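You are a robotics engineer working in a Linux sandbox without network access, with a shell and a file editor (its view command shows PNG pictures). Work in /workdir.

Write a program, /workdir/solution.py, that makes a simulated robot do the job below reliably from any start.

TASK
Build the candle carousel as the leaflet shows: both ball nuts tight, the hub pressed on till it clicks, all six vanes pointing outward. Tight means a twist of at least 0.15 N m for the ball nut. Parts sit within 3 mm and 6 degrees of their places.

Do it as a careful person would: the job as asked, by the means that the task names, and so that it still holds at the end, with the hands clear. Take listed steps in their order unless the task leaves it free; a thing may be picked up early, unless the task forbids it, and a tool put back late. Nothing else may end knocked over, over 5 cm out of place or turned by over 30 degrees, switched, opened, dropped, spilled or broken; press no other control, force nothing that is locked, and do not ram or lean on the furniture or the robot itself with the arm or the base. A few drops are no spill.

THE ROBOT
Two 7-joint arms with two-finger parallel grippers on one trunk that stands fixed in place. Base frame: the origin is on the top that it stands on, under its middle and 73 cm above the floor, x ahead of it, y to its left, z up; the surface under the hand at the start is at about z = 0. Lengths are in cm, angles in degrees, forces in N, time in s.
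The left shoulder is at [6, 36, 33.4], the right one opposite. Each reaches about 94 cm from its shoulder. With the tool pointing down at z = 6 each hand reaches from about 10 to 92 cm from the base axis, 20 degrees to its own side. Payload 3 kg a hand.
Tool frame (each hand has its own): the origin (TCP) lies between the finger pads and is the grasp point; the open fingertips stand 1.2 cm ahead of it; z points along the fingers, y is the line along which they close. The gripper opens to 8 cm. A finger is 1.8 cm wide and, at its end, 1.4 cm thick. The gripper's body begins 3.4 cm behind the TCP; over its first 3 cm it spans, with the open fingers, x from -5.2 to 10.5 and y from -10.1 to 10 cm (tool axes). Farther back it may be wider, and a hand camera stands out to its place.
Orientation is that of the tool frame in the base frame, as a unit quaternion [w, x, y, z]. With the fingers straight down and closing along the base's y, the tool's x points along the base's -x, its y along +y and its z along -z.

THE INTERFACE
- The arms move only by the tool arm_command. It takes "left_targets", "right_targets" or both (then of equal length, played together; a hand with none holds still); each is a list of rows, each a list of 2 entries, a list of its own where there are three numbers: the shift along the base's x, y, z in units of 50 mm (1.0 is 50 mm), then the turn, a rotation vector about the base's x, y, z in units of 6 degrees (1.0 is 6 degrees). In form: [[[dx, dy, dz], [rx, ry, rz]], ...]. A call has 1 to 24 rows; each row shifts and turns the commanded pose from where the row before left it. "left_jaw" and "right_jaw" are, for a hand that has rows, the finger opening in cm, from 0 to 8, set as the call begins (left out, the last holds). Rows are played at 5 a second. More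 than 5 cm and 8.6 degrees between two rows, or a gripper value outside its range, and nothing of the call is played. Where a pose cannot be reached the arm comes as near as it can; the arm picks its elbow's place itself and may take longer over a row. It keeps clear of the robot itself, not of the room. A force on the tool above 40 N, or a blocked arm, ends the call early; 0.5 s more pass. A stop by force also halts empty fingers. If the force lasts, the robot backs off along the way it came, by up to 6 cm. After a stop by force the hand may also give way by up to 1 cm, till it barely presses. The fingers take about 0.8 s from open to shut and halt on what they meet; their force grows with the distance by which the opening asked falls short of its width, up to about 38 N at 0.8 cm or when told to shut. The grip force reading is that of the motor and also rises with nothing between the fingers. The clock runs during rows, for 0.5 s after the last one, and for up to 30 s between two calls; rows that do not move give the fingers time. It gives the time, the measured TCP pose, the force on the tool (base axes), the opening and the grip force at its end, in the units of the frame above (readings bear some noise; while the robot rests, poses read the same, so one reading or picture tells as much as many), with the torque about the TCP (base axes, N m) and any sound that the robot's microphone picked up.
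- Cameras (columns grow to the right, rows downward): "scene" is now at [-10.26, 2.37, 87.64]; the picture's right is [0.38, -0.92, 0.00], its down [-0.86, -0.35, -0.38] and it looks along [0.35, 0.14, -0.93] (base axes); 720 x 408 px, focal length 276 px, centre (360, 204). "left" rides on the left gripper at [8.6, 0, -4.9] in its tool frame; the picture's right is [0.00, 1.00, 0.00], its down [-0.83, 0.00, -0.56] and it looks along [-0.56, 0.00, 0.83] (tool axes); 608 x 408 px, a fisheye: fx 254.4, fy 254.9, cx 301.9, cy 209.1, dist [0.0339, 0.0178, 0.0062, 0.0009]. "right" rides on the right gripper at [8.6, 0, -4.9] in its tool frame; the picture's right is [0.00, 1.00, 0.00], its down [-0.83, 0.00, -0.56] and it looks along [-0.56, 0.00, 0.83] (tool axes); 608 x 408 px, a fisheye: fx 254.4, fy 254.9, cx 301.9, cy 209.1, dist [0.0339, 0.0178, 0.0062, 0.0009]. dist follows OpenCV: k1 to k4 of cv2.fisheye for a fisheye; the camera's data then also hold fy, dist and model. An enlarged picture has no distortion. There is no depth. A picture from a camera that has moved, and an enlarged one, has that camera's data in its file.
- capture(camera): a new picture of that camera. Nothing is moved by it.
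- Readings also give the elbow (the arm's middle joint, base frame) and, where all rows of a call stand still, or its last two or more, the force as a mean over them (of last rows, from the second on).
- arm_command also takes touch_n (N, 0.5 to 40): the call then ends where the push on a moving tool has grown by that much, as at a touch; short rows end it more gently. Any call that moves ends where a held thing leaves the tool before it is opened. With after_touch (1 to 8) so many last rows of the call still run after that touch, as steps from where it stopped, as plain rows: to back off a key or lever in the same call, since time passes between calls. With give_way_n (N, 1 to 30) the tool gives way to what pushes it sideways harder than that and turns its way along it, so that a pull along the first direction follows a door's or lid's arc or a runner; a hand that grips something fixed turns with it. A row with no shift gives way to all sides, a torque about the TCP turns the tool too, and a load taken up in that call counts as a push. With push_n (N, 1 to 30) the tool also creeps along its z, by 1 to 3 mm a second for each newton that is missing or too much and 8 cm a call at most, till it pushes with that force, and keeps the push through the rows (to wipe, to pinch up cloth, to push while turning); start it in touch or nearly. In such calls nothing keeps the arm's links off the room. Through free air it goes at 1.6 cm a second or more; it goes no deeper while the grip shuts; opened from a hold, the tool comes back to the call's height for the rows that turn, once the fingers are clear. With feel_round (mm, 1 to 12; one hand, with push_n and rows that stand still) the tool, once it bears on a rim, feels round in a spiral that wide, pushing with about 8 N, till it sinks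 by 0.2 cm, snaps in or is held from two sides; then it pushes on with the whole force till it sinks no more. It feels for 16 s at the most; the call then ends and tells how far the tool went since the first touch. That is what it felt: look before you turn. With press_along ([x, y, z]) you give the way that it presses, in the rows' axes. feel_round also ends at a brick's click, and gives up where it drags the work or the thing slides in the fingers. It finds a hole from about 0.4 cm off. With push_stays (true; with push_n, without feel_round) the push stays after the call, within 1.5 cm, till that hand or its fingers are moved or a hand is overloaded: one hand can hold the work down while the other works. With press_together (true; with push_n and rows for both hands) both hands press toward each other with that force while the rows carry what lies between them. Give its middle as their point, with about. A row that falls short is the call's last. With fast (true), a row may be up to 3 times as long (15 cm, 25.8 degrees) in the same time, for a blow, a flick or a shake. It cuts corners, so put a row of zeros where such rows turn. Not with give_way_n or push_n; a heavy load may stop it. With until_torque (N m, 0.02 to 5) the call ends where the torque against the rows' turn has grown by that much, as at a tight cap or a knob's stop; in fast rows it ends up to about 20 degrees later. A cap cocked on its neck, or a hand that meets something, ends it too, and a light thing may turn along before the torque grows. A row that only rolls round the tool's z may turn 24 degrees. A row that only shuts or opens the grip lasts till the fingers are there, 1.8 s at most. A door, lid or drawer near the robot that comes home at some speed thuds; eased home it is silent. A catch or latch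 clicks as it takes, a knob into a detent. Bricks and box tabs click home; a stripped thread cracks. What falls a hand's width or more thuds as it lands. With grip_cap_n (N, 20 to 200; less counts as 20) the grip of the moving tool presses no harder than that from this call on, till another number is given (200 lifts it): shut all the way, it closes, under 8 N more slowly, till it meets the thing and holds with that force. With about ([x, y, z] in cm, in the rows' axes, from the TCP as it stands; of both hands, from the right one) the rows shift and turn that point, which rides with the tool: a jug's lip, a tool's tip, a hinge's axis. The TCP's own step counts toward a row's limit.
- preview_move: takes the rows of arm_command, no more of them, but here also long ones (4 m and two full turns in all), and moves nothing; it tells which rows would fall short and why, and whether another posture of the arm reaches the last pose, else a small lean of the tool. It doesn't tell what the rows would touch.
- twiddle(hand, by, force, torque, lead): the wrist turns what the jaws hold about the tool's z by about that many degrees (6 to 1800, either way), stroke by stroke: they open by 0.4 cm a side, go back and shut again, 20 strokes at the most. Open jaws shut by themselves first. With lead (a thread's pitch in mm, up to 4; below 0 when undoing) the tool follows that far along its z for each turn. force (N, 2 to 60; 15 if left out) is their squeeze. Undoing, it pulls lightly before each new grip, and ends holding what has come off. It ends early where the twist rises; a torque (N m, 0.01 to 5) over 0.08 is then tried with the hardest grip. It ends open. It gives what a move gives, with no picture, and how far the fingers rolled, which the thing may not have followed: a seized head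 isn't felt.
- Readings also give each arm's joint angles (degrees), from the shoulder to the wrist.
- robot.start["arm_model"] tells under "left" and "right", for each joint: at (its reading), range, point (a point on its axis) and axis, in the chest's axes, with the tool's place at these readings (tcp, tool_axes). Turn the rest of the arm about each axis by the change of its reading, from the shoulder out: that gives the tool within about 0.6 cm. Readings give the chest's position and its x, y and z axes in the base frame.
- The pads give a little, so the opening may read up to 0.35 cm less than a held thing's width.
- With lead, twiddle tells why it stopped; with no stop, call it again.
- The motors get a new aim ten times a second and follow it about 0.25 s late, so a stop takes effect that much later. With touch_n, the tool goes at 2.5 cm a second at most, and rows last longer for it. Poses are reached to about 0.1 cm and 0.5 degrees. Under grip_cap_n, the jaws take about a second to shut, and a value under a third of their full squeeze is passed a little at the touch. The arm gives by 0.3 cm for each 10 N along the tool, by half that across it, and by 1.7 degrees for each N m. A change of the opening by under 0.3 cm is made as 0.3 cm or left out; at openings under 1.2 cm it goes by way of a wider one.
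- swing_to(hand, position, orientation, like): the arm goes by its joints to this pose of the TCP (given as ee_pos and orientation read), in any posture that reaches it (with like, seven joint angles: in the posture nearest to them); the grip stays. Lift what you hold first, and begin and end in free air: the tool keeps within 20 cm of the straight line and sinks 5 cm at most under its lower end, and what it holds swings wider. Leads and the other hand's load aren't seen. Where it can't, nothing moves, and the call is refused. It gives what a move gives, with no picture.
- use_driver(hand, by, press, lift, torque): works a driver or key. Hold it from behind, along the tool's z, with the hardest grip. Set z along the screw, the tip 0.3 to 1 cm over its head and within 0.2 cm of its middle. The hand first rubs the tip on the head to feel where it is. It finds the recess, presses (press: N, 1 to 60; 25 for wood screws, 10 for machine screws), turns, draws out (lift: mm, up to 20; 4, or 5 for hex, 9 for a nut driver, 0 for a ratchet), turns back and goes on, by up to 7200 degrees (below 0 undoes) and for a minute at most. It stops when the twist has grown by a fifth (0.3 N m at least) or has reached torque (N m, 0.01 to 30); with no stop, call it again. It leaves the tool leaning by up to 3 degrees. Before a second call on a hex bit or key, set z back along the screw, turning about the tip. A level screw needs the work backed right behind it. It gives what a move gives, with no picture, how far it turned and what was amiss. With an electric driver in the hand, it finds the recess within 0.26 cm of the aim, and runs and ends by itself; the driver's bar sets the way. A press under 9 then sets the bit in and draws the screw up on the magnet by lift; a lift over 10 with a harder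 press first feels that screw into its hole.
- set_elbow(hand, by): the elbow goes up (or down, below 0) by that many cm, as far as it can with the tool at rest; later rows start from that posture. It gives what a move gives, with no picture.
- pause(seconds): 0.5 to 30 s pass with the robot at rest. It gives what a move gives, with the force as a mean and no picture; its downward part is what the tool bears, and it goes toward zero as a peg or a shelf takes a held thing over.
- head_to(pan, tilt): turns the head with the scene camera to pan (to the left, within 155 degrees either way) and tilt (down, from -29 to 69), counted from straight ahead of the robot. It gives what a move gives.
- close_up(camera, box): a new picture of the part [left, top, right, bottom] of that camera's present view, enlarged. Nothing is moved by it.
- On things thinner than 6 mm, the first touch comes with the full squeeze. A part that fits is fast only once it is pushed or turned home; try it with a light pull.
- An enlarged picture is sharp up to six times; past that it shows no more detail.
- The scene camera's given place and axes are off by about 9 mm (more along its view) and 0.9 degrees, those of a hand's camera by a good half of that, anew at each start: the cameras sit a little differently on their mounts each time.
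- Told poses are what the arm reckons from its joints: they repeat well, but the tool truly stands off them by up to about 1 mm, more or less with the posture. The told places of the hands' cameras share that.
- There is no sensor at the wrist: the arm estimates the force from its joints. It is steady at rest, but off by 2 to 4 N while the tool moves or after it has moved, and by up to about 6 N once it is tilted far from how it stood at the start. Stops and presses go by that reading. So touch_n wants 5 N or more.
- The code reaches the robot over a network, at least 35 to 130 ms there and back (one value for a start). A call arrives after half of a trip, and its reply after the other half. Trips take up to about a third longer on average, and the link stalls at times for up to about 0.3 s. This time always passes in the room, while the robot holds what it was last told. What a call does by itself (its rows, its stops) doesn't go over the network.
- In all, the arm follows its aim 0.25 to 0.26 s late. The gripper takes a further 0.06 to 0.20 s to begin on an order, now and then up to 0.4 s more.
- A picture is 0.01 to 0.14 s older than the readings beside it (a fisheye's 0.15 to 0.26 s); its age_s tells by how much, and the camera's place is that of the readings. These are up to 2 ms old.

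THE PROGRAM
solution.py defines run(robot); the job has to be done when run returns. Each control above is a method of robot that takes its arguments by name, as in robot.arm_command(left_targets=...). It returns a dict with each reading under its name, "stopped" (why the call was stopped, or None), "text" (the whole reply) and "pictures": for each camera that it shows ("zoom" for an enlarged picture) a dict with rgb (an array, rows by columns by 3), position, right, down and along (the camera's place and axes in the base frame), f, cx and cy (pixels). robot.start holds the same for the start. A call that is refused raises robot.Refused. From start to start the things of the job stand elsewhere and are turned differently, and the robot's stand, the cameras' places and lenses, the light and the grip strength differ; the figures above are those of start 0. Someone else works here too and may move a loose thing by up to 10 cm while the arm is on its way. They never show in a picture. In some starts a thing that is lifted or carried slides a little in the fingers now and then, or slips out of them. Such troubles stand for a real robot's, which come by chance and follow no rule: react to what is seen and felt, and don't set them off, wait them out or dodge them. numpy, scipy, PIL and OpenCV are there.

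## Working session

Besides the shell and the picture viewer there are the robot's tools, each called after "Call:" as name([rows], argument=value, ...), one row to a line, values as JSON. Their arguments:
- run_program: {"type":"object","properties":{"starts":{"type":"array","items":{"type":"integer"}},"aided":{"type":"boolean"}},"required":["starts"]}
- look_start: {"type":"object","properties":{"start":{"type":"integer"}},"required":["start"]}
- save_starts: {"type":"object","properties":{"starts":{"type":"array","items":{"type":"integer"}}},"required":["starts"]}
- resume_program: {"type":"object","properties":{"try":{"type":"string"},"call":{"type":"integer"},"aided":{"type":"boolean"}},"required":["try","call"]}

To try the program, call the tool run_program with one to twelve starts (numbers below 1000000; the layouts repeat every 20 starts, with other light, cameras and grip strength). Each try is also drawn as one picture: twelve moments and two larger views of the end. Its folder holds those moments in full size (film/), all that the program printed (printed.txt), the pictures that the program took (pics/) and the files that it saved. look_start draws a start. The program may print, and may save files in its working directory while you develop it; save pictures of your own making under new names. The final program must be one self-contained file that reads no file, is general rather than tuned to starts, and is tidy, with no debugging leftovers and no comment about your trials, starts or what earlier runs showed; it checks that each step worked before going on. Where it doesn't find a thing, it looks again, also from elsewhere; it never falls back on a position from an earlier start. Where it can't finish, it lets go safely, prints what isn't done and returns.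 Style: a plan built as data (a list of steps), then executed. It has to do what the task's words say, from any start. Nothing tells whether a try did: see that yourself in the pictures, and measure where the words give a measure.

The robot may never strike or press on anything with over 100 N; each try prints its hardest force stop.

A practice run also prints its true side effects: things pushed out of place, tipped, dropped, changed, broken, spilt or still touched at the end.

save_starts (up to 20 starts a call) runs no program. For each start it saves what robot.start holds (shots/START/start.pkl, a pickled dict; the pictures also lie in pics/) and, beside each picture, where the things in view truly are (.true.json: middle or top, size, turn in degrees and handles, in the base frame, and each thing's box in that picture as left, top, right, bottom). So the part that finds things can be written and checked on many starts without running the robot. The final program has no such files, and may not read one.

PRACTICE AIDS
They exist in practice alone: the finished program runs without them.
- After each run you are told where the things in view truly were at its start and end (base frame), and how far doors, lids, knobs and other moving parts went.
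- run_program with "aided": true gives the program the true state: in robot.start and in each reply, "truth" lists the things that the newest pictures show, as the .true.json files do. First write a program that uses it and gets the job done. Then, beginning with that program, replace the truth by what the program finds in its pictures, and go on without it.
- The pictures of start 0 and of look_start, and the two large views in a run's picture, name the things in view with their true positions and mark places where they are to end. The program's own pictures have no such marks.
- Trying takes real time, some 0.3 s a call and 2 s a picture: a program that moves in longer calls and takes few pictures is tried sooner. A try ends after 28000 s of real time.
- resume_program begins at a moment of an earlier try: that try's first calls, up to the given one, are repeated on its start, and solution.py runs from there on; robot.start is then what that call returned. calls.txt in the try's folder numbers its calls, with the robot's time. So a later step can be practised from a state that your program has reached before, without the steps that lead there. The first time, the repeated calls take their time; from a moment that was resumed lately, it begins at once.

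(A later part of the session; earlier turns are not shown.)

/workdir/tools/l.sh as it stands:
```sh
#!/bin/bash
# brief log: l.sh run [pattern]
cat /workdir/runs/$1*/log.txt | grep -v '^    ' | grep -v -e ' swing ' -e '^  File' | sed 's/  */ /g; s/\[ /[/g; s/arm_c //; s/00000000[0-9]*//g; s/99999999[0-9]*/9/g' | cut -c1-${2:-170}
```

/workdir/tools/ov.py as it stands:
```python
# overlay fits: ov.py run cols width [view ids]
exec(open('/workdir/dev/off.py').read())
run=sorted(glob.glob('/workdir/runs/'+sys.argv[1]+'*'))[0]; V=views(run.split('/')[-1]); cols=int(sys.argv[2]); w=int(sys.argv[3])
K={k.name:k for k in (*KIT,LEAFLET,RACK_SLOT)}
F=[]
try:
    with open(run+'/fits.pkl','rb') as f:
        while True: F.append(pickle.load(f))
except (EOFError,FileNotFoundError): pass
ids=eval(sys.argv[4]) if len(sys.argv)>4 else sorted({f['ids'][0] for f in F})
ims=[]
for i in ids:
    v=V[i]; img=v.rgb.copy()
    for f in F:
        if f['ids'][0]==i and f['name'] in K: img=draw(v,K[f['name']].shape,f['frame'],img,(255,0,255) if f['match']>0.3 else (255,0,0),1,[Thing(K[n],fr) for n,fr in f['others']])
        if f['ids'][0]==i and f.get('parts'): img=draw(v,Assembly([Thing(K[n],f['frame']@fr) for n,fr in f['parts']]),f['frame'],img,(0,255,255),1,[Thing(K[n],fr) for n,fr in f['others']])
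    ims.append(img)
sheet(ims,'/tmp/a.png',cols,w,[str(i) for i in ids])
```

```bash
cd /workdir && tools/l.sh 046_start21 165 | awk '/STATE f6/{f=1} f' | grep -v -e 'fit pillar .*\] m 0.[5-9]' | head -48; echo; tools/l.sh 046_start29 165 | grep -B12 -m1 'TROUBLE the pillar'
```

```text
STATE f6 call 256 real 1057
WAY pillar [20.3 -4.48 0.01] right tilt 0 yaws 45 45 cost 1.09 0.11 0.9 [66. -11. -1. 166. -0. 25. 21.] [51. -11. 1. 141. 1. 50. 7.] cpu 1.36
 #257 r 2 {'right_jaw': 3.98} t 503.0 [31. 7.95 11.29] F [1.3 0.9 3.7] g 3.96 
 #263 r 1 t 509.2 [20.32 -4.48 13.88] F [1.9 0. 2.9] g 3.96 
 #264 r 9 {'touch_n': 8} t 511.7 [20.25 -4.49 10.51] F [-0.7 0.3 0.9] g 3.96 
 #266 r 3 t 513.2 [20.28 -4.5 10.4 ] F [-0.1 -0.5 1.8] g 3.96 
 #267 r 2 {'right_jaw': 0.0} t 514.6 [20.28 -4.5 10.4 ] F [-0.2 -0.5 1.8] g 2.55 
 #268 r 5 t 516.2 [20.23 -4.47 13.88] F [0.8 0.9 0.9] g 2.55 
 #274 r 4 t 522.1 [35.37 0.09 26.98] F [1. -0.1 1.2] g 2.55 
 fit foot [57] m 0.76 [34.14 7.97 -0.05] d [0.25 0.04 0.04] [-0. -0. -0.5] lean 0.12
 #276 r 2 t 523.7 [33.95 0.11 26.57] F [1.3 -0.2 1.7] g 2.55 
 #277 r 4 t 525.1 [33.98 0.12 25.69] F [0.5 -0.2 2.2] g 2.55 
 fit foot [58, 57] m 0.72 [34.05 8. -0.05] d [-0.09 0.03 0. ] [-0. 0. 0.1] lean 0.11
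 #279 r 3 t 527.1 [33.93 0.1 25.32] F [2. 0.1 1.9] g 2.55 
 #280 r 3 t 528.3 [33.93 0.11 25.3 ] F [2.4 0.1 1.7] g 2.55 
 #281 r 8 {'touch_n': 7} t 530.5 [33.95 0.09 24.61] F [3.5 0.2 3.3] g 2.55 
 #282 r 24 {'touch_n': 10} t 535.9 [34. 0.09 18.56] F [0. 0.7 3.5] g 2.55 
 #283 r 23 {'touch_n': 10} t 540.8 [34.04 0.08 13.72] F [1. 1.8 1.9] g 0.55 in row 21 (right hand): the held thing left the tool; the commanded pose 
 #284 r 15 {'touch_n': 10} t 542.5 [34.03 0.07 13.72] F [0.6 0.3 2.6] g 0.55 in row 5 (right hand): the force on the tool changed by as much as was a 
 #285 r 15 {'touch_n': 14} t 544.5 [34.02 0.07 13.72] F [0.5 0.2 2.8] g 0.55 in row 7 (right hand): the force on the tool changed by as much as was a 
 #286 r 15 {'touch_n': 18} t 546.8 [34.02 0.05 13.72] F [0.4 -0.1 2.2] g 0.55 in row 9 (right hand): the force on the tool changed by as much as was a 
TROUBLE the pillar stopped 1.4 cm short of its seat
STATE r1 call 286 real 1144
 #288 r 2 {'right_jaw': 3.98} t 549.8 [34.02 0.05 13.71] F [1.2 0.7 1.5] g 3.96 
 #290 r 5 t 551.5 [34.03 0.09 22.08] F [1.4 0. 1.1] g 3.96 
 fit foot [59, 60] m 0.71 [34.12 7.83 -0.02] d [0.07 -0.17 0.03] [0. -0. -0.2] lean 0.13
 fit tree [60, 59] m 0.72 [38.86 -22.6 0.31] d [-0.02 0.03 -0.02] [-0. -0. -0.] lean 0.07
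 found []
 fit foot [59, 60] m 0.7 [34.12 7.82 -0.01] d [0. -0. 0.02] [0. -0. -0.] lean 0.15
 fit tree [60, 61, 59] m 0.76 [38.94 -22.72 0.29] d [0.07 -0.09 -0.04] [-0. -0. -0.] lean 0.07
 found []
 fit foot [59, 60, 62] m 0.7 [34.15 7.84 -0.01] d [0.03 0.01 -0.01] [-0. -0. -0.] lean 0.14
 fit tree [62, 60, 61] m 0.77 [38.98 -22.72 0.29] d [0.11 -0.09 -0.04] [-0. -0. -0.] lean 0.06
 found []
 fit foot [63, 59, 60] m 0.7 [34.1 7.84 -0.01] d [-0.05 -0. 0. ] [-0. 0. 0.1] lean 0.13
 fit tree [62, 60, 61] m 0.77 [38.98 -22.72 0.29] d [0.11 -0.09 -0.04] [-0. -0. -0.] lean 0.06
 found []
 fit foot [63, 59, 60] m 0.71 [34.11 7.84 -0.01] d [0. -0. 0.] [-0. 0. 0.] lean 0.12
 fit tree [62, 60, 61] m 0.77 [38.98 -22.72 0.29] d [0.11 -0.09 -0.04] [-0. -0. -0.] lean 0.06
 found []
WAY pillar [32.51 -14.02 -0.01] right tilt 0 yaws 15 44 cost 1.13 0.15 0.9 [40. -11. -0. 166. -0. 25. 25.] [52. -11. -0. 141. 0. 50. 8.] cpu 0.96
 #313 r 2 {'right_jaw': 3.98} t 588.6 [38.98 -39.02 54.01] F [1.9 0.6 2.4] g 3.96 
 #319 r 1 t 594.4 [32.49 -13.97 13.79] F [2.5 1.6 3.4] g 3.96 
 #320 r 9 {'touch_n': 8} t 596.8 [32.52 -13.96 10.64] F [1.2 0.1 2.7] g 3.96 
 #322 r 3 t 598.2 [32.53 -13.92 10.3 ] F [0.8 -0.2 3.2] g 3.96 
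 #323 r 2 {'right_jaw': 0.0} t 599.5 [32.52 -13.91 10.3 ] F [0.9 -0.3 3.8] g 2.59 
 #324 r 5 t 601.1 [32.53 -13.97 13.81] F [-0.2 -0.1 2.4] g 2.59 
 #330 r 4 t 607.2 [35.41 0.05 27.05] F [0.4 -0.1 2.7] g 2.52 

 #333 l 5 t 500.2 [35.33 13.95 25.68] F [0. 2.2 -1.8] g 2.43 
 fit pillar [70] m 0.7 [35.32 13.92 15.21] d [-0.01 -0.01 -0. ] [-0. 0.1 -0. ] lean 0.28
 fit pillar [70] m 0.7 [35.31 13.91 15.2 ] d [-0.01 -0.01 -0.01] [0. 0.1 -0. ] lean 0.27
 fit foot [70, 69] m 0.74 [32.99 6.52 0.06] d [0.03 0. 0.03] [-0. 0. 0.] lean 0.09
 #335 l 3 t 502.1 [35.29 14. 25.5 ] F [-0.1 1.3 -1.8] g 2.43 
 #336 l 9 {'touch_n': 7} t 504.6 [35.3 13.99 24.7 ] F [0.2 1.6 -0.7] g 2.43 
 #337 l 24 {'touch_n': 10} t 506.4 [35.37 13.93 23.96] F [1.5 -0.5 0.3] g 2.43 in row 6 (left hand): the force on the tool changed by as much as was as 
 #338 l 24 {'touch_n': 10} t 508.2 [35.35 13.93 23.95] F [1. 0.2 -0.9] g 2.43 in row 5 (left hand): the force on the tool changed by as much as was as 
 #339 l 24 {'touch_n': 14} t 509.6 [35.4 13.92 23.87] F [-0.6 -1. 0.9] g 2.43 in row 4 (left hand): the force on the tool changed by as much as was as 
 #340 l 24 {'touch_n': 14} t 511.9 [35.38 13.92 23.82] F [0.2 1.1 0.5] g 2.43 in row 8 (left hand): the force on the tool changed by as much as was as 
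 #341 l 24 {'touch_n': 18} t 513.6 [35.41 13.98 23.8 ] F [0.7 0.3 0.3] g 2.43 in row 4 (left hand): the force on the tool changed by as much as was as 
 #342 l 24 {'touch_n': 18} t 516.0 [35.36 13.94 23.72] F [3.3 -0.4 -0.3] g 2.43 in row 9 (left hand): the force on the tool changed by as much as was as 
TROUBLE the pillar stopped 11.3 cm short of its seat
```

```bash
cd /workdir && tools/l.sh 046_start29 135 | grep -B32 -A32 -m1 'TROUBLE the pillar' | grep -v -e found -e 'fit tea' | sed -n '1,19p;34,64p'; python3 tools/ov.py 046_start29 3 460 '[67,68,69,70,73,74]'
```

```text
 #306 r 2 {'right_jaw': 3.38} t 465.7 [30.68 -0.89 12.34] F [0.3 1. 2. ] g 3.42 
 #307 r 5 t 467.4 [30.68 -0.92 15.82] F [-1.5 -0.1 -0.7] g 3.42 
 fit pillar [65] m 0.64 [30.73 -0.9 1.93] d [-0.01 0.03 0.03] [0. 0.3 -0. ] lean 0.16
STATE 8 call 308 real 861
WAY pillar [31.89 -16.99 -0.03] left tilt 0 yaws 180 -107 cost 1.47 0.0 0.9 [64. 23. -0. 119. 0. 39. -116.] [37. -27. 0. 156. -0. 52. -
 #312 l 2 {'left_jaw': 3.98} t 474.8 [39.04 39.01 53.96] F [0.8 1.6 -1.9] g 3.97 
 fit pillar [66] m 0.74 [31.94 -16.94 0.01] d [0.05 0.05 0.04] [0. 0.1 0. ] lean 0.1
 #318 l 1 t 481.9 [31.96 -16.89 13.9 ] F [-0.1 -0.6 -1. ] g 3.97 
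 #319 l 9 {'touch_n': 8} t 484.4 [31.95 -16.96 10.59] F [2.5 -0.4 -0.4] g 3.97 
 fit pillar [67, 66] m 0.71 [31.92 -16.92 0.04] d [-0.02 0.02 0.03] [-0. 0.1 -0. ] lean 0.15
 #321 l 3 t 485.9 [31.97 -16.99 10.5 ] F [1.6 -0.2 -1.3] g 3.97 
 #322 l 2 {'left_jaw': 0.0} t 487.2 [31.96 -16.93 10.48] F [0.4 -0.3 -1.4] g 2.43 
 #323 l 5 t 488.8 [31.9 -16.9 14.02] F [-0.7 -0.3 -1.3] g 2.43 
 fit pillar [68] m 0.68 [31.91 -16.91 3.57] d [0.05 -0.01 -0.01] [-0.1 0. -0. ] lean 0.22
 fit pillar [68] m 0.68 [31.9 -16.91 3.55] d [0.03 -0.01 -0.03] [-0.1 0. -0. ] lean 0.22
 #330 l 4 t 496.8 [35.29 12.41 27.06] F [-0.6 -0.5 -0.9] g 2.43 
 fit pillar [69] m 0.83 [35.34 12.49 16.6 ] d [-0.01 -0.01 -0.01] [0.1 -0. -0. ] lean 0.49
 fit pillar [69] m 0.82 [35.33 12.47 16.55] d [-0.02 -0.03 -0.06] [0.3 -0.1 0. ] lean 0.68
 fit foot [69] m 0.72 [32.95 6.52 0.03] d [-0.04 0.03 0.04] [-0.1 0.1 0.1] lean 0.05
STATE r2 call 342 real 944
 #345 l 2 t 518.9 [35.29 14.04 27.18] F [-0.7 -1.2 -0.4] g 2.43 
 fit foot [72, 71] m 0.71 [32.91 6.5 0.08] d [-0.08 -0.02 0.02] [-0. 0. 0.2] lean 0.1
 fit vane [72, 71] m 0.86 [29.59 29.91 0.51] d [-0.05 -0. 0.01] [0. 0. -0.] lean 0.32
 fit vane [72, 71] m 0.9 [24.38 29.88 0.5 ] d [-0.05 -0.02 0.01] [0. 0. 0.] lean 0.4
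 fit vane [72, 71] m 0.85 [34.79 29.98 0.49] d [-0.04 0.04 0. ] [0. -0. 0.] lean 0.15
 #355 l 4 t 533.0 [36.79 13.97 27.24] F [-0.2 -0.2 -1.7] g 2.43 
 fit pillar [73] m 0.71 [36.84 13.73 16.8 ] d [0.04 -0.22 0.03] [-0.2 0.6 -0. ] lean 0.49
 fit pillar [73] m 0.8 [36.78 13.79 16.98] d [-0.02 -0.16 0.2 ] [-0.7 0.2 -0. ] lean 0.8
 fit foot [73] m 0.78 [32.95 6.5 0.05] d [0.03 0. -0.04] [-0. -0.1 0.2] lean 0.09
 #357 l 2 t 534.5 [35.14 14.07 26.48] F [0.3 -0.2 -1.6] g 2.43 
 #358 l 4 t 536.0 [35.11 14.02 25.53] F [-0.7 0.6 -1.7] g 2.43 
 fit pillar [74] m 0.66 [35.13 14.03 15.27] d [0. 0.01 0.01] [-0.1 -0. -0. ] lean 0.16
 fit pillar [74] m 0.66 [35.12 14.03 15.28] d [-0. 0.02 0.02] [-0.1 -0. 0. ] lean 0.17
 fit foot [74, 73] m 0.78 [32.97 6.51 0.08] d [0.02 0.01 0.03] [0. -0. 0.] lean 0.1
 #360 l 3 t 538.0 [35.23 13.97 25.32] F [-2.4 0.8 -0.8] g 2.43 
 #361 l 3 t 539.2 [35.21 14.07 25.31] F [-1.5 1.1 -0.5] g 2.43 
 #362 l 9 {'touch_n': 7} t 541.7 [35.2 14.01 24.42] F [0.2 -0.2 -1.8] g 2.43 
 #363 l 24 {'touch_n': 10} t 547.1 [35.22 13.96 18.4 ] F [0.8 0.1 -1.8] g 2.43 
 #364 l 22 {'touch_n': 10} t 552.2 [35.25 13.92 12.92] F [0. -1.8 0.1] g 2.43 
 #365 l 8 {'touch_n': 10} t 554.5 [35.14 14.01 12.25] F [2.4 -1.2 1.2] g 2.43 
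 #366 l 2 {'left_jaw': 3.38} t 555.8 [35.14 14.01 12.24] F [0.4 -1.3 0. ] g 3.42 
 #367 l 5 t 557.4 [35.12 14.03 15.71] F [0.5 -1. -0.2] g 3.42 
 fit pillar [75] m 0.69 [35.17 14.02 2.02] d [-0.01 0.05 0.03] [0. 0.2 -0. ] lean 0.2
STATE 9 call 368 real 1018
WAY beam [44.45 37.04 0.67] left tilt 0 yaws 101 -107 cost 0.56 0.05 0.03 [-22. 13. 12. 158. 2. 9. 89.] [53. -11. -0. 150. -0. 41. -54.
 #369 l 2 {'left_jaw': 4.19} t 559.9 [35.12 14.02 15.7 ] F [0.4 -1. -0.3] g 4.22 
 fit beam [76] m 0.88 [44.59 37.15 0.85] d [0.19 0.12 0.18] [2.3 -12.7 1.1] lean 13.29
 fit beam [76] m 0.91 [44.59 37.15 0.85] d [0.08 0.1 0.16] [-0.2 0.1 0.4] lean 14.25
 fit beam [76] m 0.85 [44.58 37.15 0.85] d [0.31 0.15 0.16] [4.9 -25.6 1.8] lean 12.49
 fit beam [76] m 0.9 [44.6 37.15 0.84] d [-0.02 0.08 0.11] [-2.7 12.9 -0.3] lean 15.16
```

View /tmp/a.png

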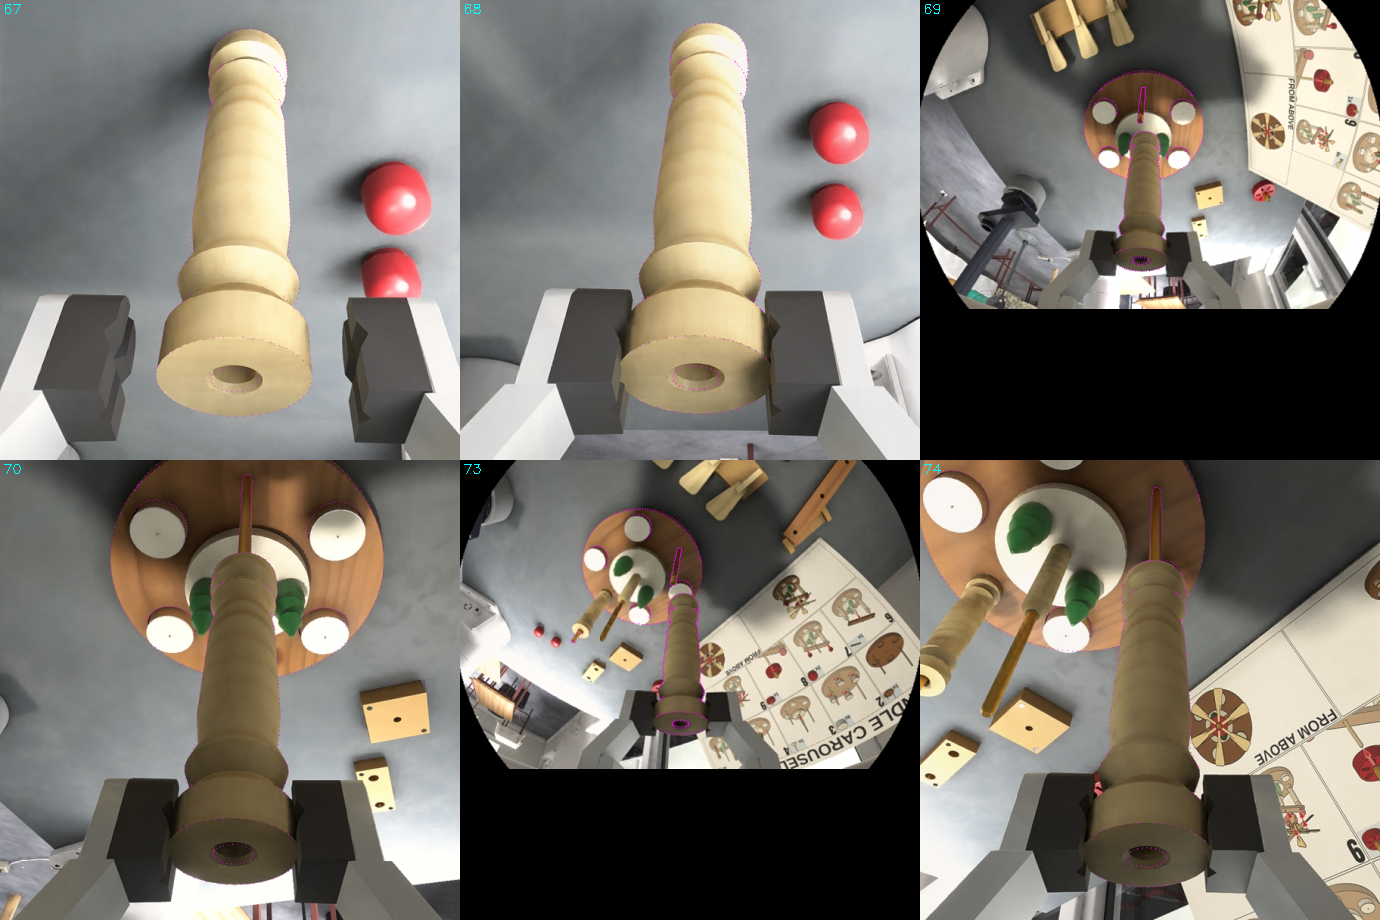

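```bash
cd /workdir && tools/l.sh 046_start24 150 | awk '/STATE 9/{f=1} f' | grep -v -e found -e 'fit tea' -e 'fit vane' | cut -c1-150 | head -75
```

```text
STATE 9 call 395 real 1174
WAY beam [42.94 31.53 0.55] left tilt 0 yaws -106 -103 cost 0.59 0.24 0.0 [15. 11. 0. 161. 0. 9. -92.] [58. -12. 0. 151. 0. 41. -46.] cpu 0.97
 #396 l 2 {'left_jaw': 4.19} t 612.3 [30.96 12.88 15.8 ] F [0.3 0.8 -3.4] g 4.22 
 fit beam [79] m 0.48 [43.2 31.39 0.45] d [0.29 -0.15 -0.1 ] [-0.9 -2.2 0.5] lean 2.41
 fit beam [79] m 0.87 [43.41 31.39 0.54] d [0.38 -0.11 -0.02] [-4. -13.5 0.6] lean 28.07
 fit beam [79] m 0.51 [43.11 31.51 0.57] d [0.31 -0.06 0.01] [-1.8 -7.4 0.5] lean 6.42
 fit beam [79] m 0.87 [43.41 31.4 0.55] d [0.27 -0.08 -0.06] [-0.3 -0.5 0.6] lean 28.53
 fit beam [79] m 0.4 [42.73 30.48 0.71] d [0.04 -1.12 0.1 ] [0. 0.9 0.6] lean 28.89
 #403 l 1 t 623.0 [41.78 26.69 4.99] F [0.3 1.3 0.4] g 4.22 
 #404 l 9 {'touch_n': 8} t 625.3 [41.87 26.59 1.73] F [-0.5 2.1 0.9] g 4.22 
 fit beam [80, 79] m 0.85 [43.43 31.45 0.63] d [0.03 0.05 0.1 ] [-0.1 -1. 0. ] lean 29.05
 #406 l 3 t 626.8 [41.84 26.69 1.43] F [-0.1 2.4 1.6] g 4.22 
 #407 l 3 t 628.0 [41.94 26.72 1.44] F [-1.2 1.9 1.7] g 4.22 
 #408 l 3 t 629.2 [41.94 26.71 1.44] F [-1.2 2. 2.2] g 4.22 
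 #409 l 2 {'left_jaw': 0.0} t 630.9 [41.92 26.72 1.42] F [-2.2 3.1 0.5] g 2.79 
 #410 l 5 t 632.4 [41.87 26.68 4.97] F [0. 0.7 -1.9] g 2.77 
 fit beam [81] m 0.76 [43.42 31.39 4.19] d [-0.01 -0.01 0.01] [-0.1 -0. 0.1] lean 29.2
 fit beam [81] m 0.76 [43.43 31.45 4.21] d [0.01 0.05 0.03] [-0.2 -0.2 0.1] lean 29.37
TROUBLE the beam has slid in the fingers
STATE r4 call 411 real 1216
 #414 l 1 t 635.2 [41.83 26.69 6.93] F [1.4 0.1 -2.4] g 2.77 
 #419 l 5 t 643.7 [26.56 2.25 21.35] F [0.1 0.3 1.2] g 2.77 
 fit beam [82] m 0.82 [27.58 7.12 20.56] d [0.01 0.01 -0.01] [-0.1 -0. -0.1] lean 0.09
 fit beam [82] m 0.82 [27.58 7.12 20.56] d [0.01 0.01 -0.01] [-0.1 -0.1 -0.1] lean 0.07
 fit foot [82] m 0.76 [29.28 5.42 -0.03] d [-0.06 0.06 -0.09] [0.1 0.3 -1.2] lean 0.36
 fit ? [82] m 0.72 [29.26 5.48 0.61] d [-0.05 0.04 0.1 ] [0.2 -0.6 1.6] lean 0.09
 fit turntable [82] m 0.87 [29.25 5.48 0.67] d [-0.01 0.01 0.05] [-0.1 0. -0.1] lean 0.02
 #421 l 3 t 645.7 [28.12 0.7 20.74] F [-2.3 0. 1. ] g 2.77 
 #422 l 4 t 647.1 [28.18 0.61 19.91] F [-2. -0.1 0.7] g 2.77 
 fit beam [83] m 0.78 [29.29 5.45 19.12] d [-0. -0. 0.] [0. 0. 0.] lean 0.06
 fit beam [83] m 0.78 [29.29 5.45 19.12] d [-0. -0. 0.] [0.1 0. 0. ] lean 0.08
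 fit turntable [83, 82] m 0.86 [29.26 5.47 0.68] d [0.01 -0.02 0.01] [-0.1 -0. -0. ] lean 0.08
 #424 l 3 t 648.7 [28.14 0.67 19.61] F [-1.9 0.2 1.1] g 2.77 
 #425 l 3 t 649.9 [28.14 0.67 19.61] F [-1.8 0. 1. ] g 2.77 
 #426 l 3 t 651.0 [28.13 0.66 19.6 ] F [-2.4 -0.1 1.3] g 2.77 
 #427 l 3 t 652.2 [28.13 0.67 19.6 ] F [-2.3 -0.1 0.3] g 2.77 
 #428 l 8 {'touch_n': 7} t 654.4 [28.16 0.63 18.83] F [-1. 1.4 0.4] g 2.77 
 #429 l 7 {'touch_n': 10} t 656.4 [28.24 0.54 16.92] F [-1.5 1. 0. ] g 2.77 
 fit beam [84] m 0.8 [29.35 5.4 16.16] d [0.01 0.01 -0.01] [-0.1 -0.1 -0. ] lean 0.52
 fit beam [84] m 0.81 [29.35 5.4 16.16] d [0. 0.01 -0.01] [-0.1 -0.1 -0. ] lean 0.47
 #431 l 1 t 657.5 [28.35 0.6 16.96] F [-1.6 0.5 0.8] g 2.77 
 #432 l 5 t 659.0 [28.22 0.54 15.97] F [-1. 1.4 1.5] g 2.77 
 fit beam [85] m 0.79 [29.33 5.39 15.17] d [-0. 0. -0.01] [-0.1 -0. 0.1] lean 0.21
 fit beam [85] m 0.78 [29.33 5.4 15.17] d [-0. 0. -0.01] [-0.1 0. 0.1] lean 0.22
 #434 l 3 t 660.5 [28.25 0.53 15.77] F [-1.2 1.6 1.3] g 2.77 
 #435 l 3 t 661.6 [28.25 0.54 15.66] F [-1.5 1.4 1.9] g 2.77 
 #436 l 3 t 662.8 [28.31 0.56 15.75] F [-1.1 2. 0.4] g 2.77 
 #437 l 9 {'touch_n': 7} t 665.2 [28.3 0.55 14.95] F [-2.6 0.8 3.2] g 2.77 
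 #438 l 5 {'touch_n': 10} t 666.7 [28.27 0.52 14.52] F [-1.5 1.1 1.9] g 2.77 in row 5 (left hand): the force on the tool changed by as much as was as 
 #439 l 14 {'touch_n': 10} t 668.4 [28.28 0.55 14.52] F [-1.3 0.6 1.3] g 2.77 in row 5 (left hand): the force on the tool changed by as much as was as
 #440 l 14 {'touch_n': 14} t 670.2 [28.31 0.53 14.55] F [1.4 -0.7 -1.2] g 2.71 in row 7 (left hand): the force on the tool changed by as much as was a
 #441 l 15 {'touch_n': 18} t 673.4 [28.31 0.53 13.99] F [-2.3 -0.9 2. ] g 2.69 in row 13 (left hand): the force on the tool changed by as much as was 
TROUBLE the beam stopped 0.8 cm short of its seat
STATE r5 call 441 real 1303
 #444 l 4 t 676.4 [28.33 0.55 21.45] F [-1.8 -0.3 -2.2] g 0.97 
 fit foot [86, 87] m 0.12 [28.91 5.65 -0.04] d [-0.38 0.23 -0.01] [0. -0. -0.2] lean 0.35
 #454 l 5 t 691.5 [42.4 -1.86 21.27] F [1.2 3.8 -1.2] g 0.94 
 fit beam [88] m 0.1 [37.61 -0.34 20.49] d [-0.02 0.07 0.01] [0. 0.1 -0.1] lean 0.1
 fit beam [88] m 0.59 [37.87 -0.43 22.58] d [0.24 -0.02 2.1 ] [8.1 23.6 1.3] lean 24.85
TROUBLE the beam has slid in the fingers
STATE r6 call 455 real 1361
 #457 l 2 {'left_jaw': 4.19} t 694.7 [42.4 -1.86 21.26] F [1.1 4. -0.7] g 4.16 
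 fit foot [90, 89] m 0.52 [39.39 1.38 0.07] d [-0.03 0.05 0.04] [-0. -0. -0.8] lean 0.01
 fit foot [90, 89, 91] m 0.56 [39.37 1.37 0.06] d [-0.02 -0.01 -0.01] [0. -0. -0.7] lean 0.03
 fit foot [90, 89, 92] m 0.51 [39.35 1.37 0.09] d [-0.02 -0. 0.03] [0. -0. -0.7] lean 0.04
 fit foot [90, 89, 93] m 0.58 [39.4 1.38 0.12] d [0.05 0.01 0.03] [-0. 0. -0.2] lean 0.04
 fit foot [90, 89, 93] m 0.57 [39.4 1.39 0.14] d [-0. 0. 0.02] [-0. 0. -0.3] lean 0.04
WAY none 0.0
Traceback (most recent call last):
<run_path>.Failed: no hand can take a beam to its place

FAILED 9 no hand can take a beam to its place
STATE f9 call 479 real 1416
END rss 300 cpu 149.43
```

```bash
cd /workdir && python3 tools/ov.py 046_start24 3 460 '[79,80,81,83,85,88]'; for r in 22 29 30; do echo == $r; tools/l.sh 046_start$r 130 | awk '/STATE 9/{f=1} /STATE (10|f9)/{f=0} f' | grep -e WAY -e TROUBLE -e touch_n -e 'jaw' -e 'fit beam' | grep -v -e ' m 0.[0-4]' | awk '!(/fit beam/ && p==$3) {print} /fit beam/{p=$3}' | cut -c1-125 | head -24; done
```

```text
== 22
WAY beam [46.69 22.83 0.76] right tilt -20 yaws 102 92 cost 1.88 0.05 0.08 [63. 68. -4. 49. -6. 75. -39.] [70. 15. -1. 114. -
 #294 r 2 {'right_jaw': 4.19} t 460.5 [28.47 -0.64 15.93] F [-0.4 -1.3 -1. ] g 4.22 
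 fit beam [64] m 0.96 [46.6 22.96 0.78] d [-0.06 0.14 0.01] [0.5 -1.3 -0. ] lean 5.08
 #303 r 9 {'touch_n': 8} t 472.9 [45.5 27.79 2.95] F [0.3 -0.7 -0.3] g 4.22 
 fit beam [65, 64] m 0.94 [46.59 22.96 0.79] d [-0.01 -0. 0.01] [-0.2 0.3 0.1] lean 4.92
 #310 r 2 {'right_jaw': 0.0} t 480.9 [45.5 27.77 2.89] F [0.2 -1.3 -0.9] g 2.71 
 fit beam [66] m 0.92 [46.58 22.88 4.3 ] d [0.01 -0.01 0.01] [-0. 0. 0.2] lean 4.98
 fit beam [67] m 0.87 [30.66 7.27 20.47] d [-0.01 -0. 0.01] [-0.1 0. -0.2] lean 0.81
 fit beam [68] m 0.89 [28.11 7.18 18.86] d [0. 0.01 0. ] [-0. 0. 0.] lean 0.29
 #324 r 8 {'touch_n': 7} t 498.4 [27.95 12.31 19.56] F [-0.5 -0.2 -0.5] g 2.71 
 #325 r 6 {'touch_n': 10} t 500.2 [27.95 12.35 17.88] F [0.2 -0.5 0.4] g 2.71 
 fit beam [69] m 0.86 [28.14 7.21 16.19] d [0.01 -0.04 -0.01] [0.2 0. 0.1] lean 0.28
 fit beam [70] m 0.78 [28.04 7.26 15.2 ] d [-0.01 0.01 -0.01] [0.1 -0. -0.1] lean 0.22
 #332 r 9 {'touch_n': 7} t 508.2 [27.89 12.41 15.8 ] F [0.5 -0.9 0.7] g 2.71 
 #333 r 5 {'touch_n': 10} t 510.2 [27.91 12.44 15.07] F [0.2 -1.5 1.9] g 2.71 in row 5 (right hand): the force on the tool ch
 #334 r 11 {'touch_n': 10} t 511.8 [27.92 12.44 15.07] F [0.2 -1.6 1.6] g 2.71 in row 5 (right hand): the force on the tool c
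 #335 r 11 {'touch_n': 14} t 513.9 [27.93 12.45 15.07] F [0.2 -1.5 1.3] g 2.71 in row 7 (right hand): the force on the tool c
 #336 r 11 {'touch_n': 18} t 516.4 [27.94 12.46 15.07] F [-0.1 -1.3 1.5] g 2.71 in row 9 (right hand): the force on the tool 
TROUBLE the beam stopped 1.0 cm short of its seat
 fit beam [73] m 0.86 [25.53 7.26 20.53] d [-0.01 0.03 0.02] [-0.2 -0. -0. ] lean 0.5
 fit beam [74] m 0.85 [27.95 7.15 18.94] d [-0. 0. 0.] [-0.1 0. -0. ] lean 0.18
 #355 r 9 {'touch_n': 7} t 541.6 [27.93 12.22 19.59] F [-0.4 -0.9 -0.3] g 2.71 
 #356 r 6 {'touch_n': 10} t 543.5 [27.82 12.38 17.85] F [0. -1.3 0.5] g 2.71 
 fit beam [75] m 0.81 [28.03 7.31 16.2 ] d [-0.01 0.03 0. ] [-0.1 -0. -0.1] lean 0.55
== 29
WAY beam [44.45 37.04 0.67] left tilt 0 yaws 101 -107 cost 0.56 0.05 0.03 [-22. 13. 12. 158. 2. 9. 89.] [53. -11. -0. 150. -0
 #369 l 2 {'left_jaw': 4.19} t 559.9 [35.12 14.02 15.7 ] F [0.4 -1. -0.3] g 4.22 
 fit beam [76] m 0.88 [44.59 37.15 0.85] d [0.19 0.12 0.18] [2.3 -12.7 1.1] lean 13.29
 #376 l 9 {'touch_n': 8} t 569.8 [43.69 41.27 1.92] F [0.3 -0.9 0.8] g 4.22 
 fit beam [77, 76] m 0.87 [44.59 37.17 0.79] d [0.01 0.03 -0.06] [0.7 -1.8 0.1] lean 15.12
 #380 l 2 {'left_jaw': 0.0} t 573.8 [43.57 41.35 1.66] F [0.6 -0.6 -0.3] g 2.82 
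 fit beam [78] m 0.86 [44.57 37.13 4.28] d [0.04 0. -0.01] [0.1 0. 0.1] lean 15.11
TROUBLE the beam has slid in the fingers
 fit beam [79] m 0.84 [31.2 8.31 20.48] d [-0. -0.01 -0. ] [-0. -0. -0.1] lean 0.24
 fit beam [80] m 0.86 [32.97 6.55 18.94] d [0. -0. 0.] [0. 0. 0.] lean 0.26
 #396 l 8 {'touch_n': 7} t 594.4 [34.35 10.52 19.02] F [0.9 0.6 -1.4] g 2.82 
 #397 l 6 {'touch_n': 10} t 596.3 [34.26 10.55 17.19] F [-1.1 1.6 0.7] g 2.82 
 fit beam [81] m 0.84 [32.91 6.49 16.11] d [-0.01 -0.01 -0. ] [0. -0.1 0. ] lean 0.47
 fit beam [82] m 0.81 [32.95 6.53 15.24] d [-0. -0.01 0. ] [-0. -0. -0.] lean 0.3
 #403 l 8 {'touch_n': 7} t 602.7 [34.31 10.59 15.18] F [2. -1.1 -1. ] g 2.82 
 #404 l 5 {'touch_n': 10} t 604.4 [34.32 10.59 14.12] F [-1. 0.7 -0.9] g 2.82 
 #405 l 8 {'touch_n': 10} t 606.6 [34.4 10.55 13.57] F [0.2 1.5 5.3] g 2.82 
 #406 l 2 {'left_jaw': 3.59} t 608.3 [34.39 10.55 13.57] F [1.3 1.7 -1.3] g 3.62 
 fit beam [83] m 0.87 [33.01 6.47 12.52] d [-0.04 -0.01 0.02] [-0.1 0.1 0. ] lean 0.32
== 30
WAY beam [43.52 30.22 0.42] right tilt 0 yaws 109 102 cost 1.14 0.65 0.0 [63. 72. 0. 45. -0. 64. -46.] [63. 5. 0. 130. 0. 44.
 #312 r 2 {'right_jaw': 4.19} t 456.8 [29.19 13.64 16.02] F [1.5 0.4 -0.8] g 4.25 
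 fit beam [66] m 0.84 [43.76 30.4 0.39] d [0.2 0.16 -0.03] [4.7 -12.1 -0.1] lean 27.02
 #319 r 9 {'touch_n': 8} t 466.0 [42.01 35.1 1.71] F [1. 0.6 2.1] g 4.25 
 fit beam [67, 66] m 0.8 [43.8 30.35 0.51] d [0.04 -0.05 0.11] [0.1 -1.2 0. ] lean 28.15
 #323 r 2 {'right_jaw': 0.0} t 469.8 [41.96 35.08 1.46] F [0.6 0.6 1. ] g 2.81 
 fit beam [68] m 0.7 [43.82 30.32 4. ] d [-0.01 0.04 -0.01] [0.1 0.1 -0.1] lean 28.05
TROUBLE the beam has slid in the fingers
 fit beam [69] m 0.78 [28.39 6.03 20.37] d [0. -0. -0.01] [-0. 0.1 -0. ] lean 0.03
 fit beam [70] m 0.75 [30.82 6.07 18.99] d [-0.01 0.01 -0.01] [0.1 0.1 -0.1] lean 0.14
 #344 r 8 {'touch_n': 7} t 494.4 [29.97 11.07 18.86] F [3.6 -0.3 1.3] g 2.81 
 #345 r 7 {'touch_n': 10} t 496.3 [29.95 10.85 17.05] F [1.7 0.9 0.8] g 2.81 
 fit beam [71] m 0.76 [30.77 5.85 16.09] d [0. -0.02 -0. ] [0. -0. 0.] lean 0.38
 fit beam [72] m 0.72 [30.8 6.01 15.08] d [-0. -0.01 -0. ] [0.1 -0. -0.1] lean 0.27
 #352 r 9 {'touch_n': 7} t 503.8 [29.91 11.03 14.99] F [1.9 0.5 0.5] g 2.81 
 #353 r 5 {'touch_n': 10} t 505.4 [29.94 11.1 13.9 ] F [1.8 -0.2 0.9] g 2.81 
 #354 r 7 {'touch_n': 10} t 507.4 [29.94 11.01 13.33] F [1.1 1.3 3.1] g 2.81 
 #355 r 2 {'right_jaw': 3.59} t 508.5 [29.92 11.01 13.22] F [1.5 1.3 0.5] g 3.59 
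TROUBLE the beam has not stayed in its seat
 #359 r 2 {'right_jaw': 4.19} t 513.0 [29.92 11.03 16.77] F [2. 0.2 0.4] g 4.21 
WAY none 0.0
```

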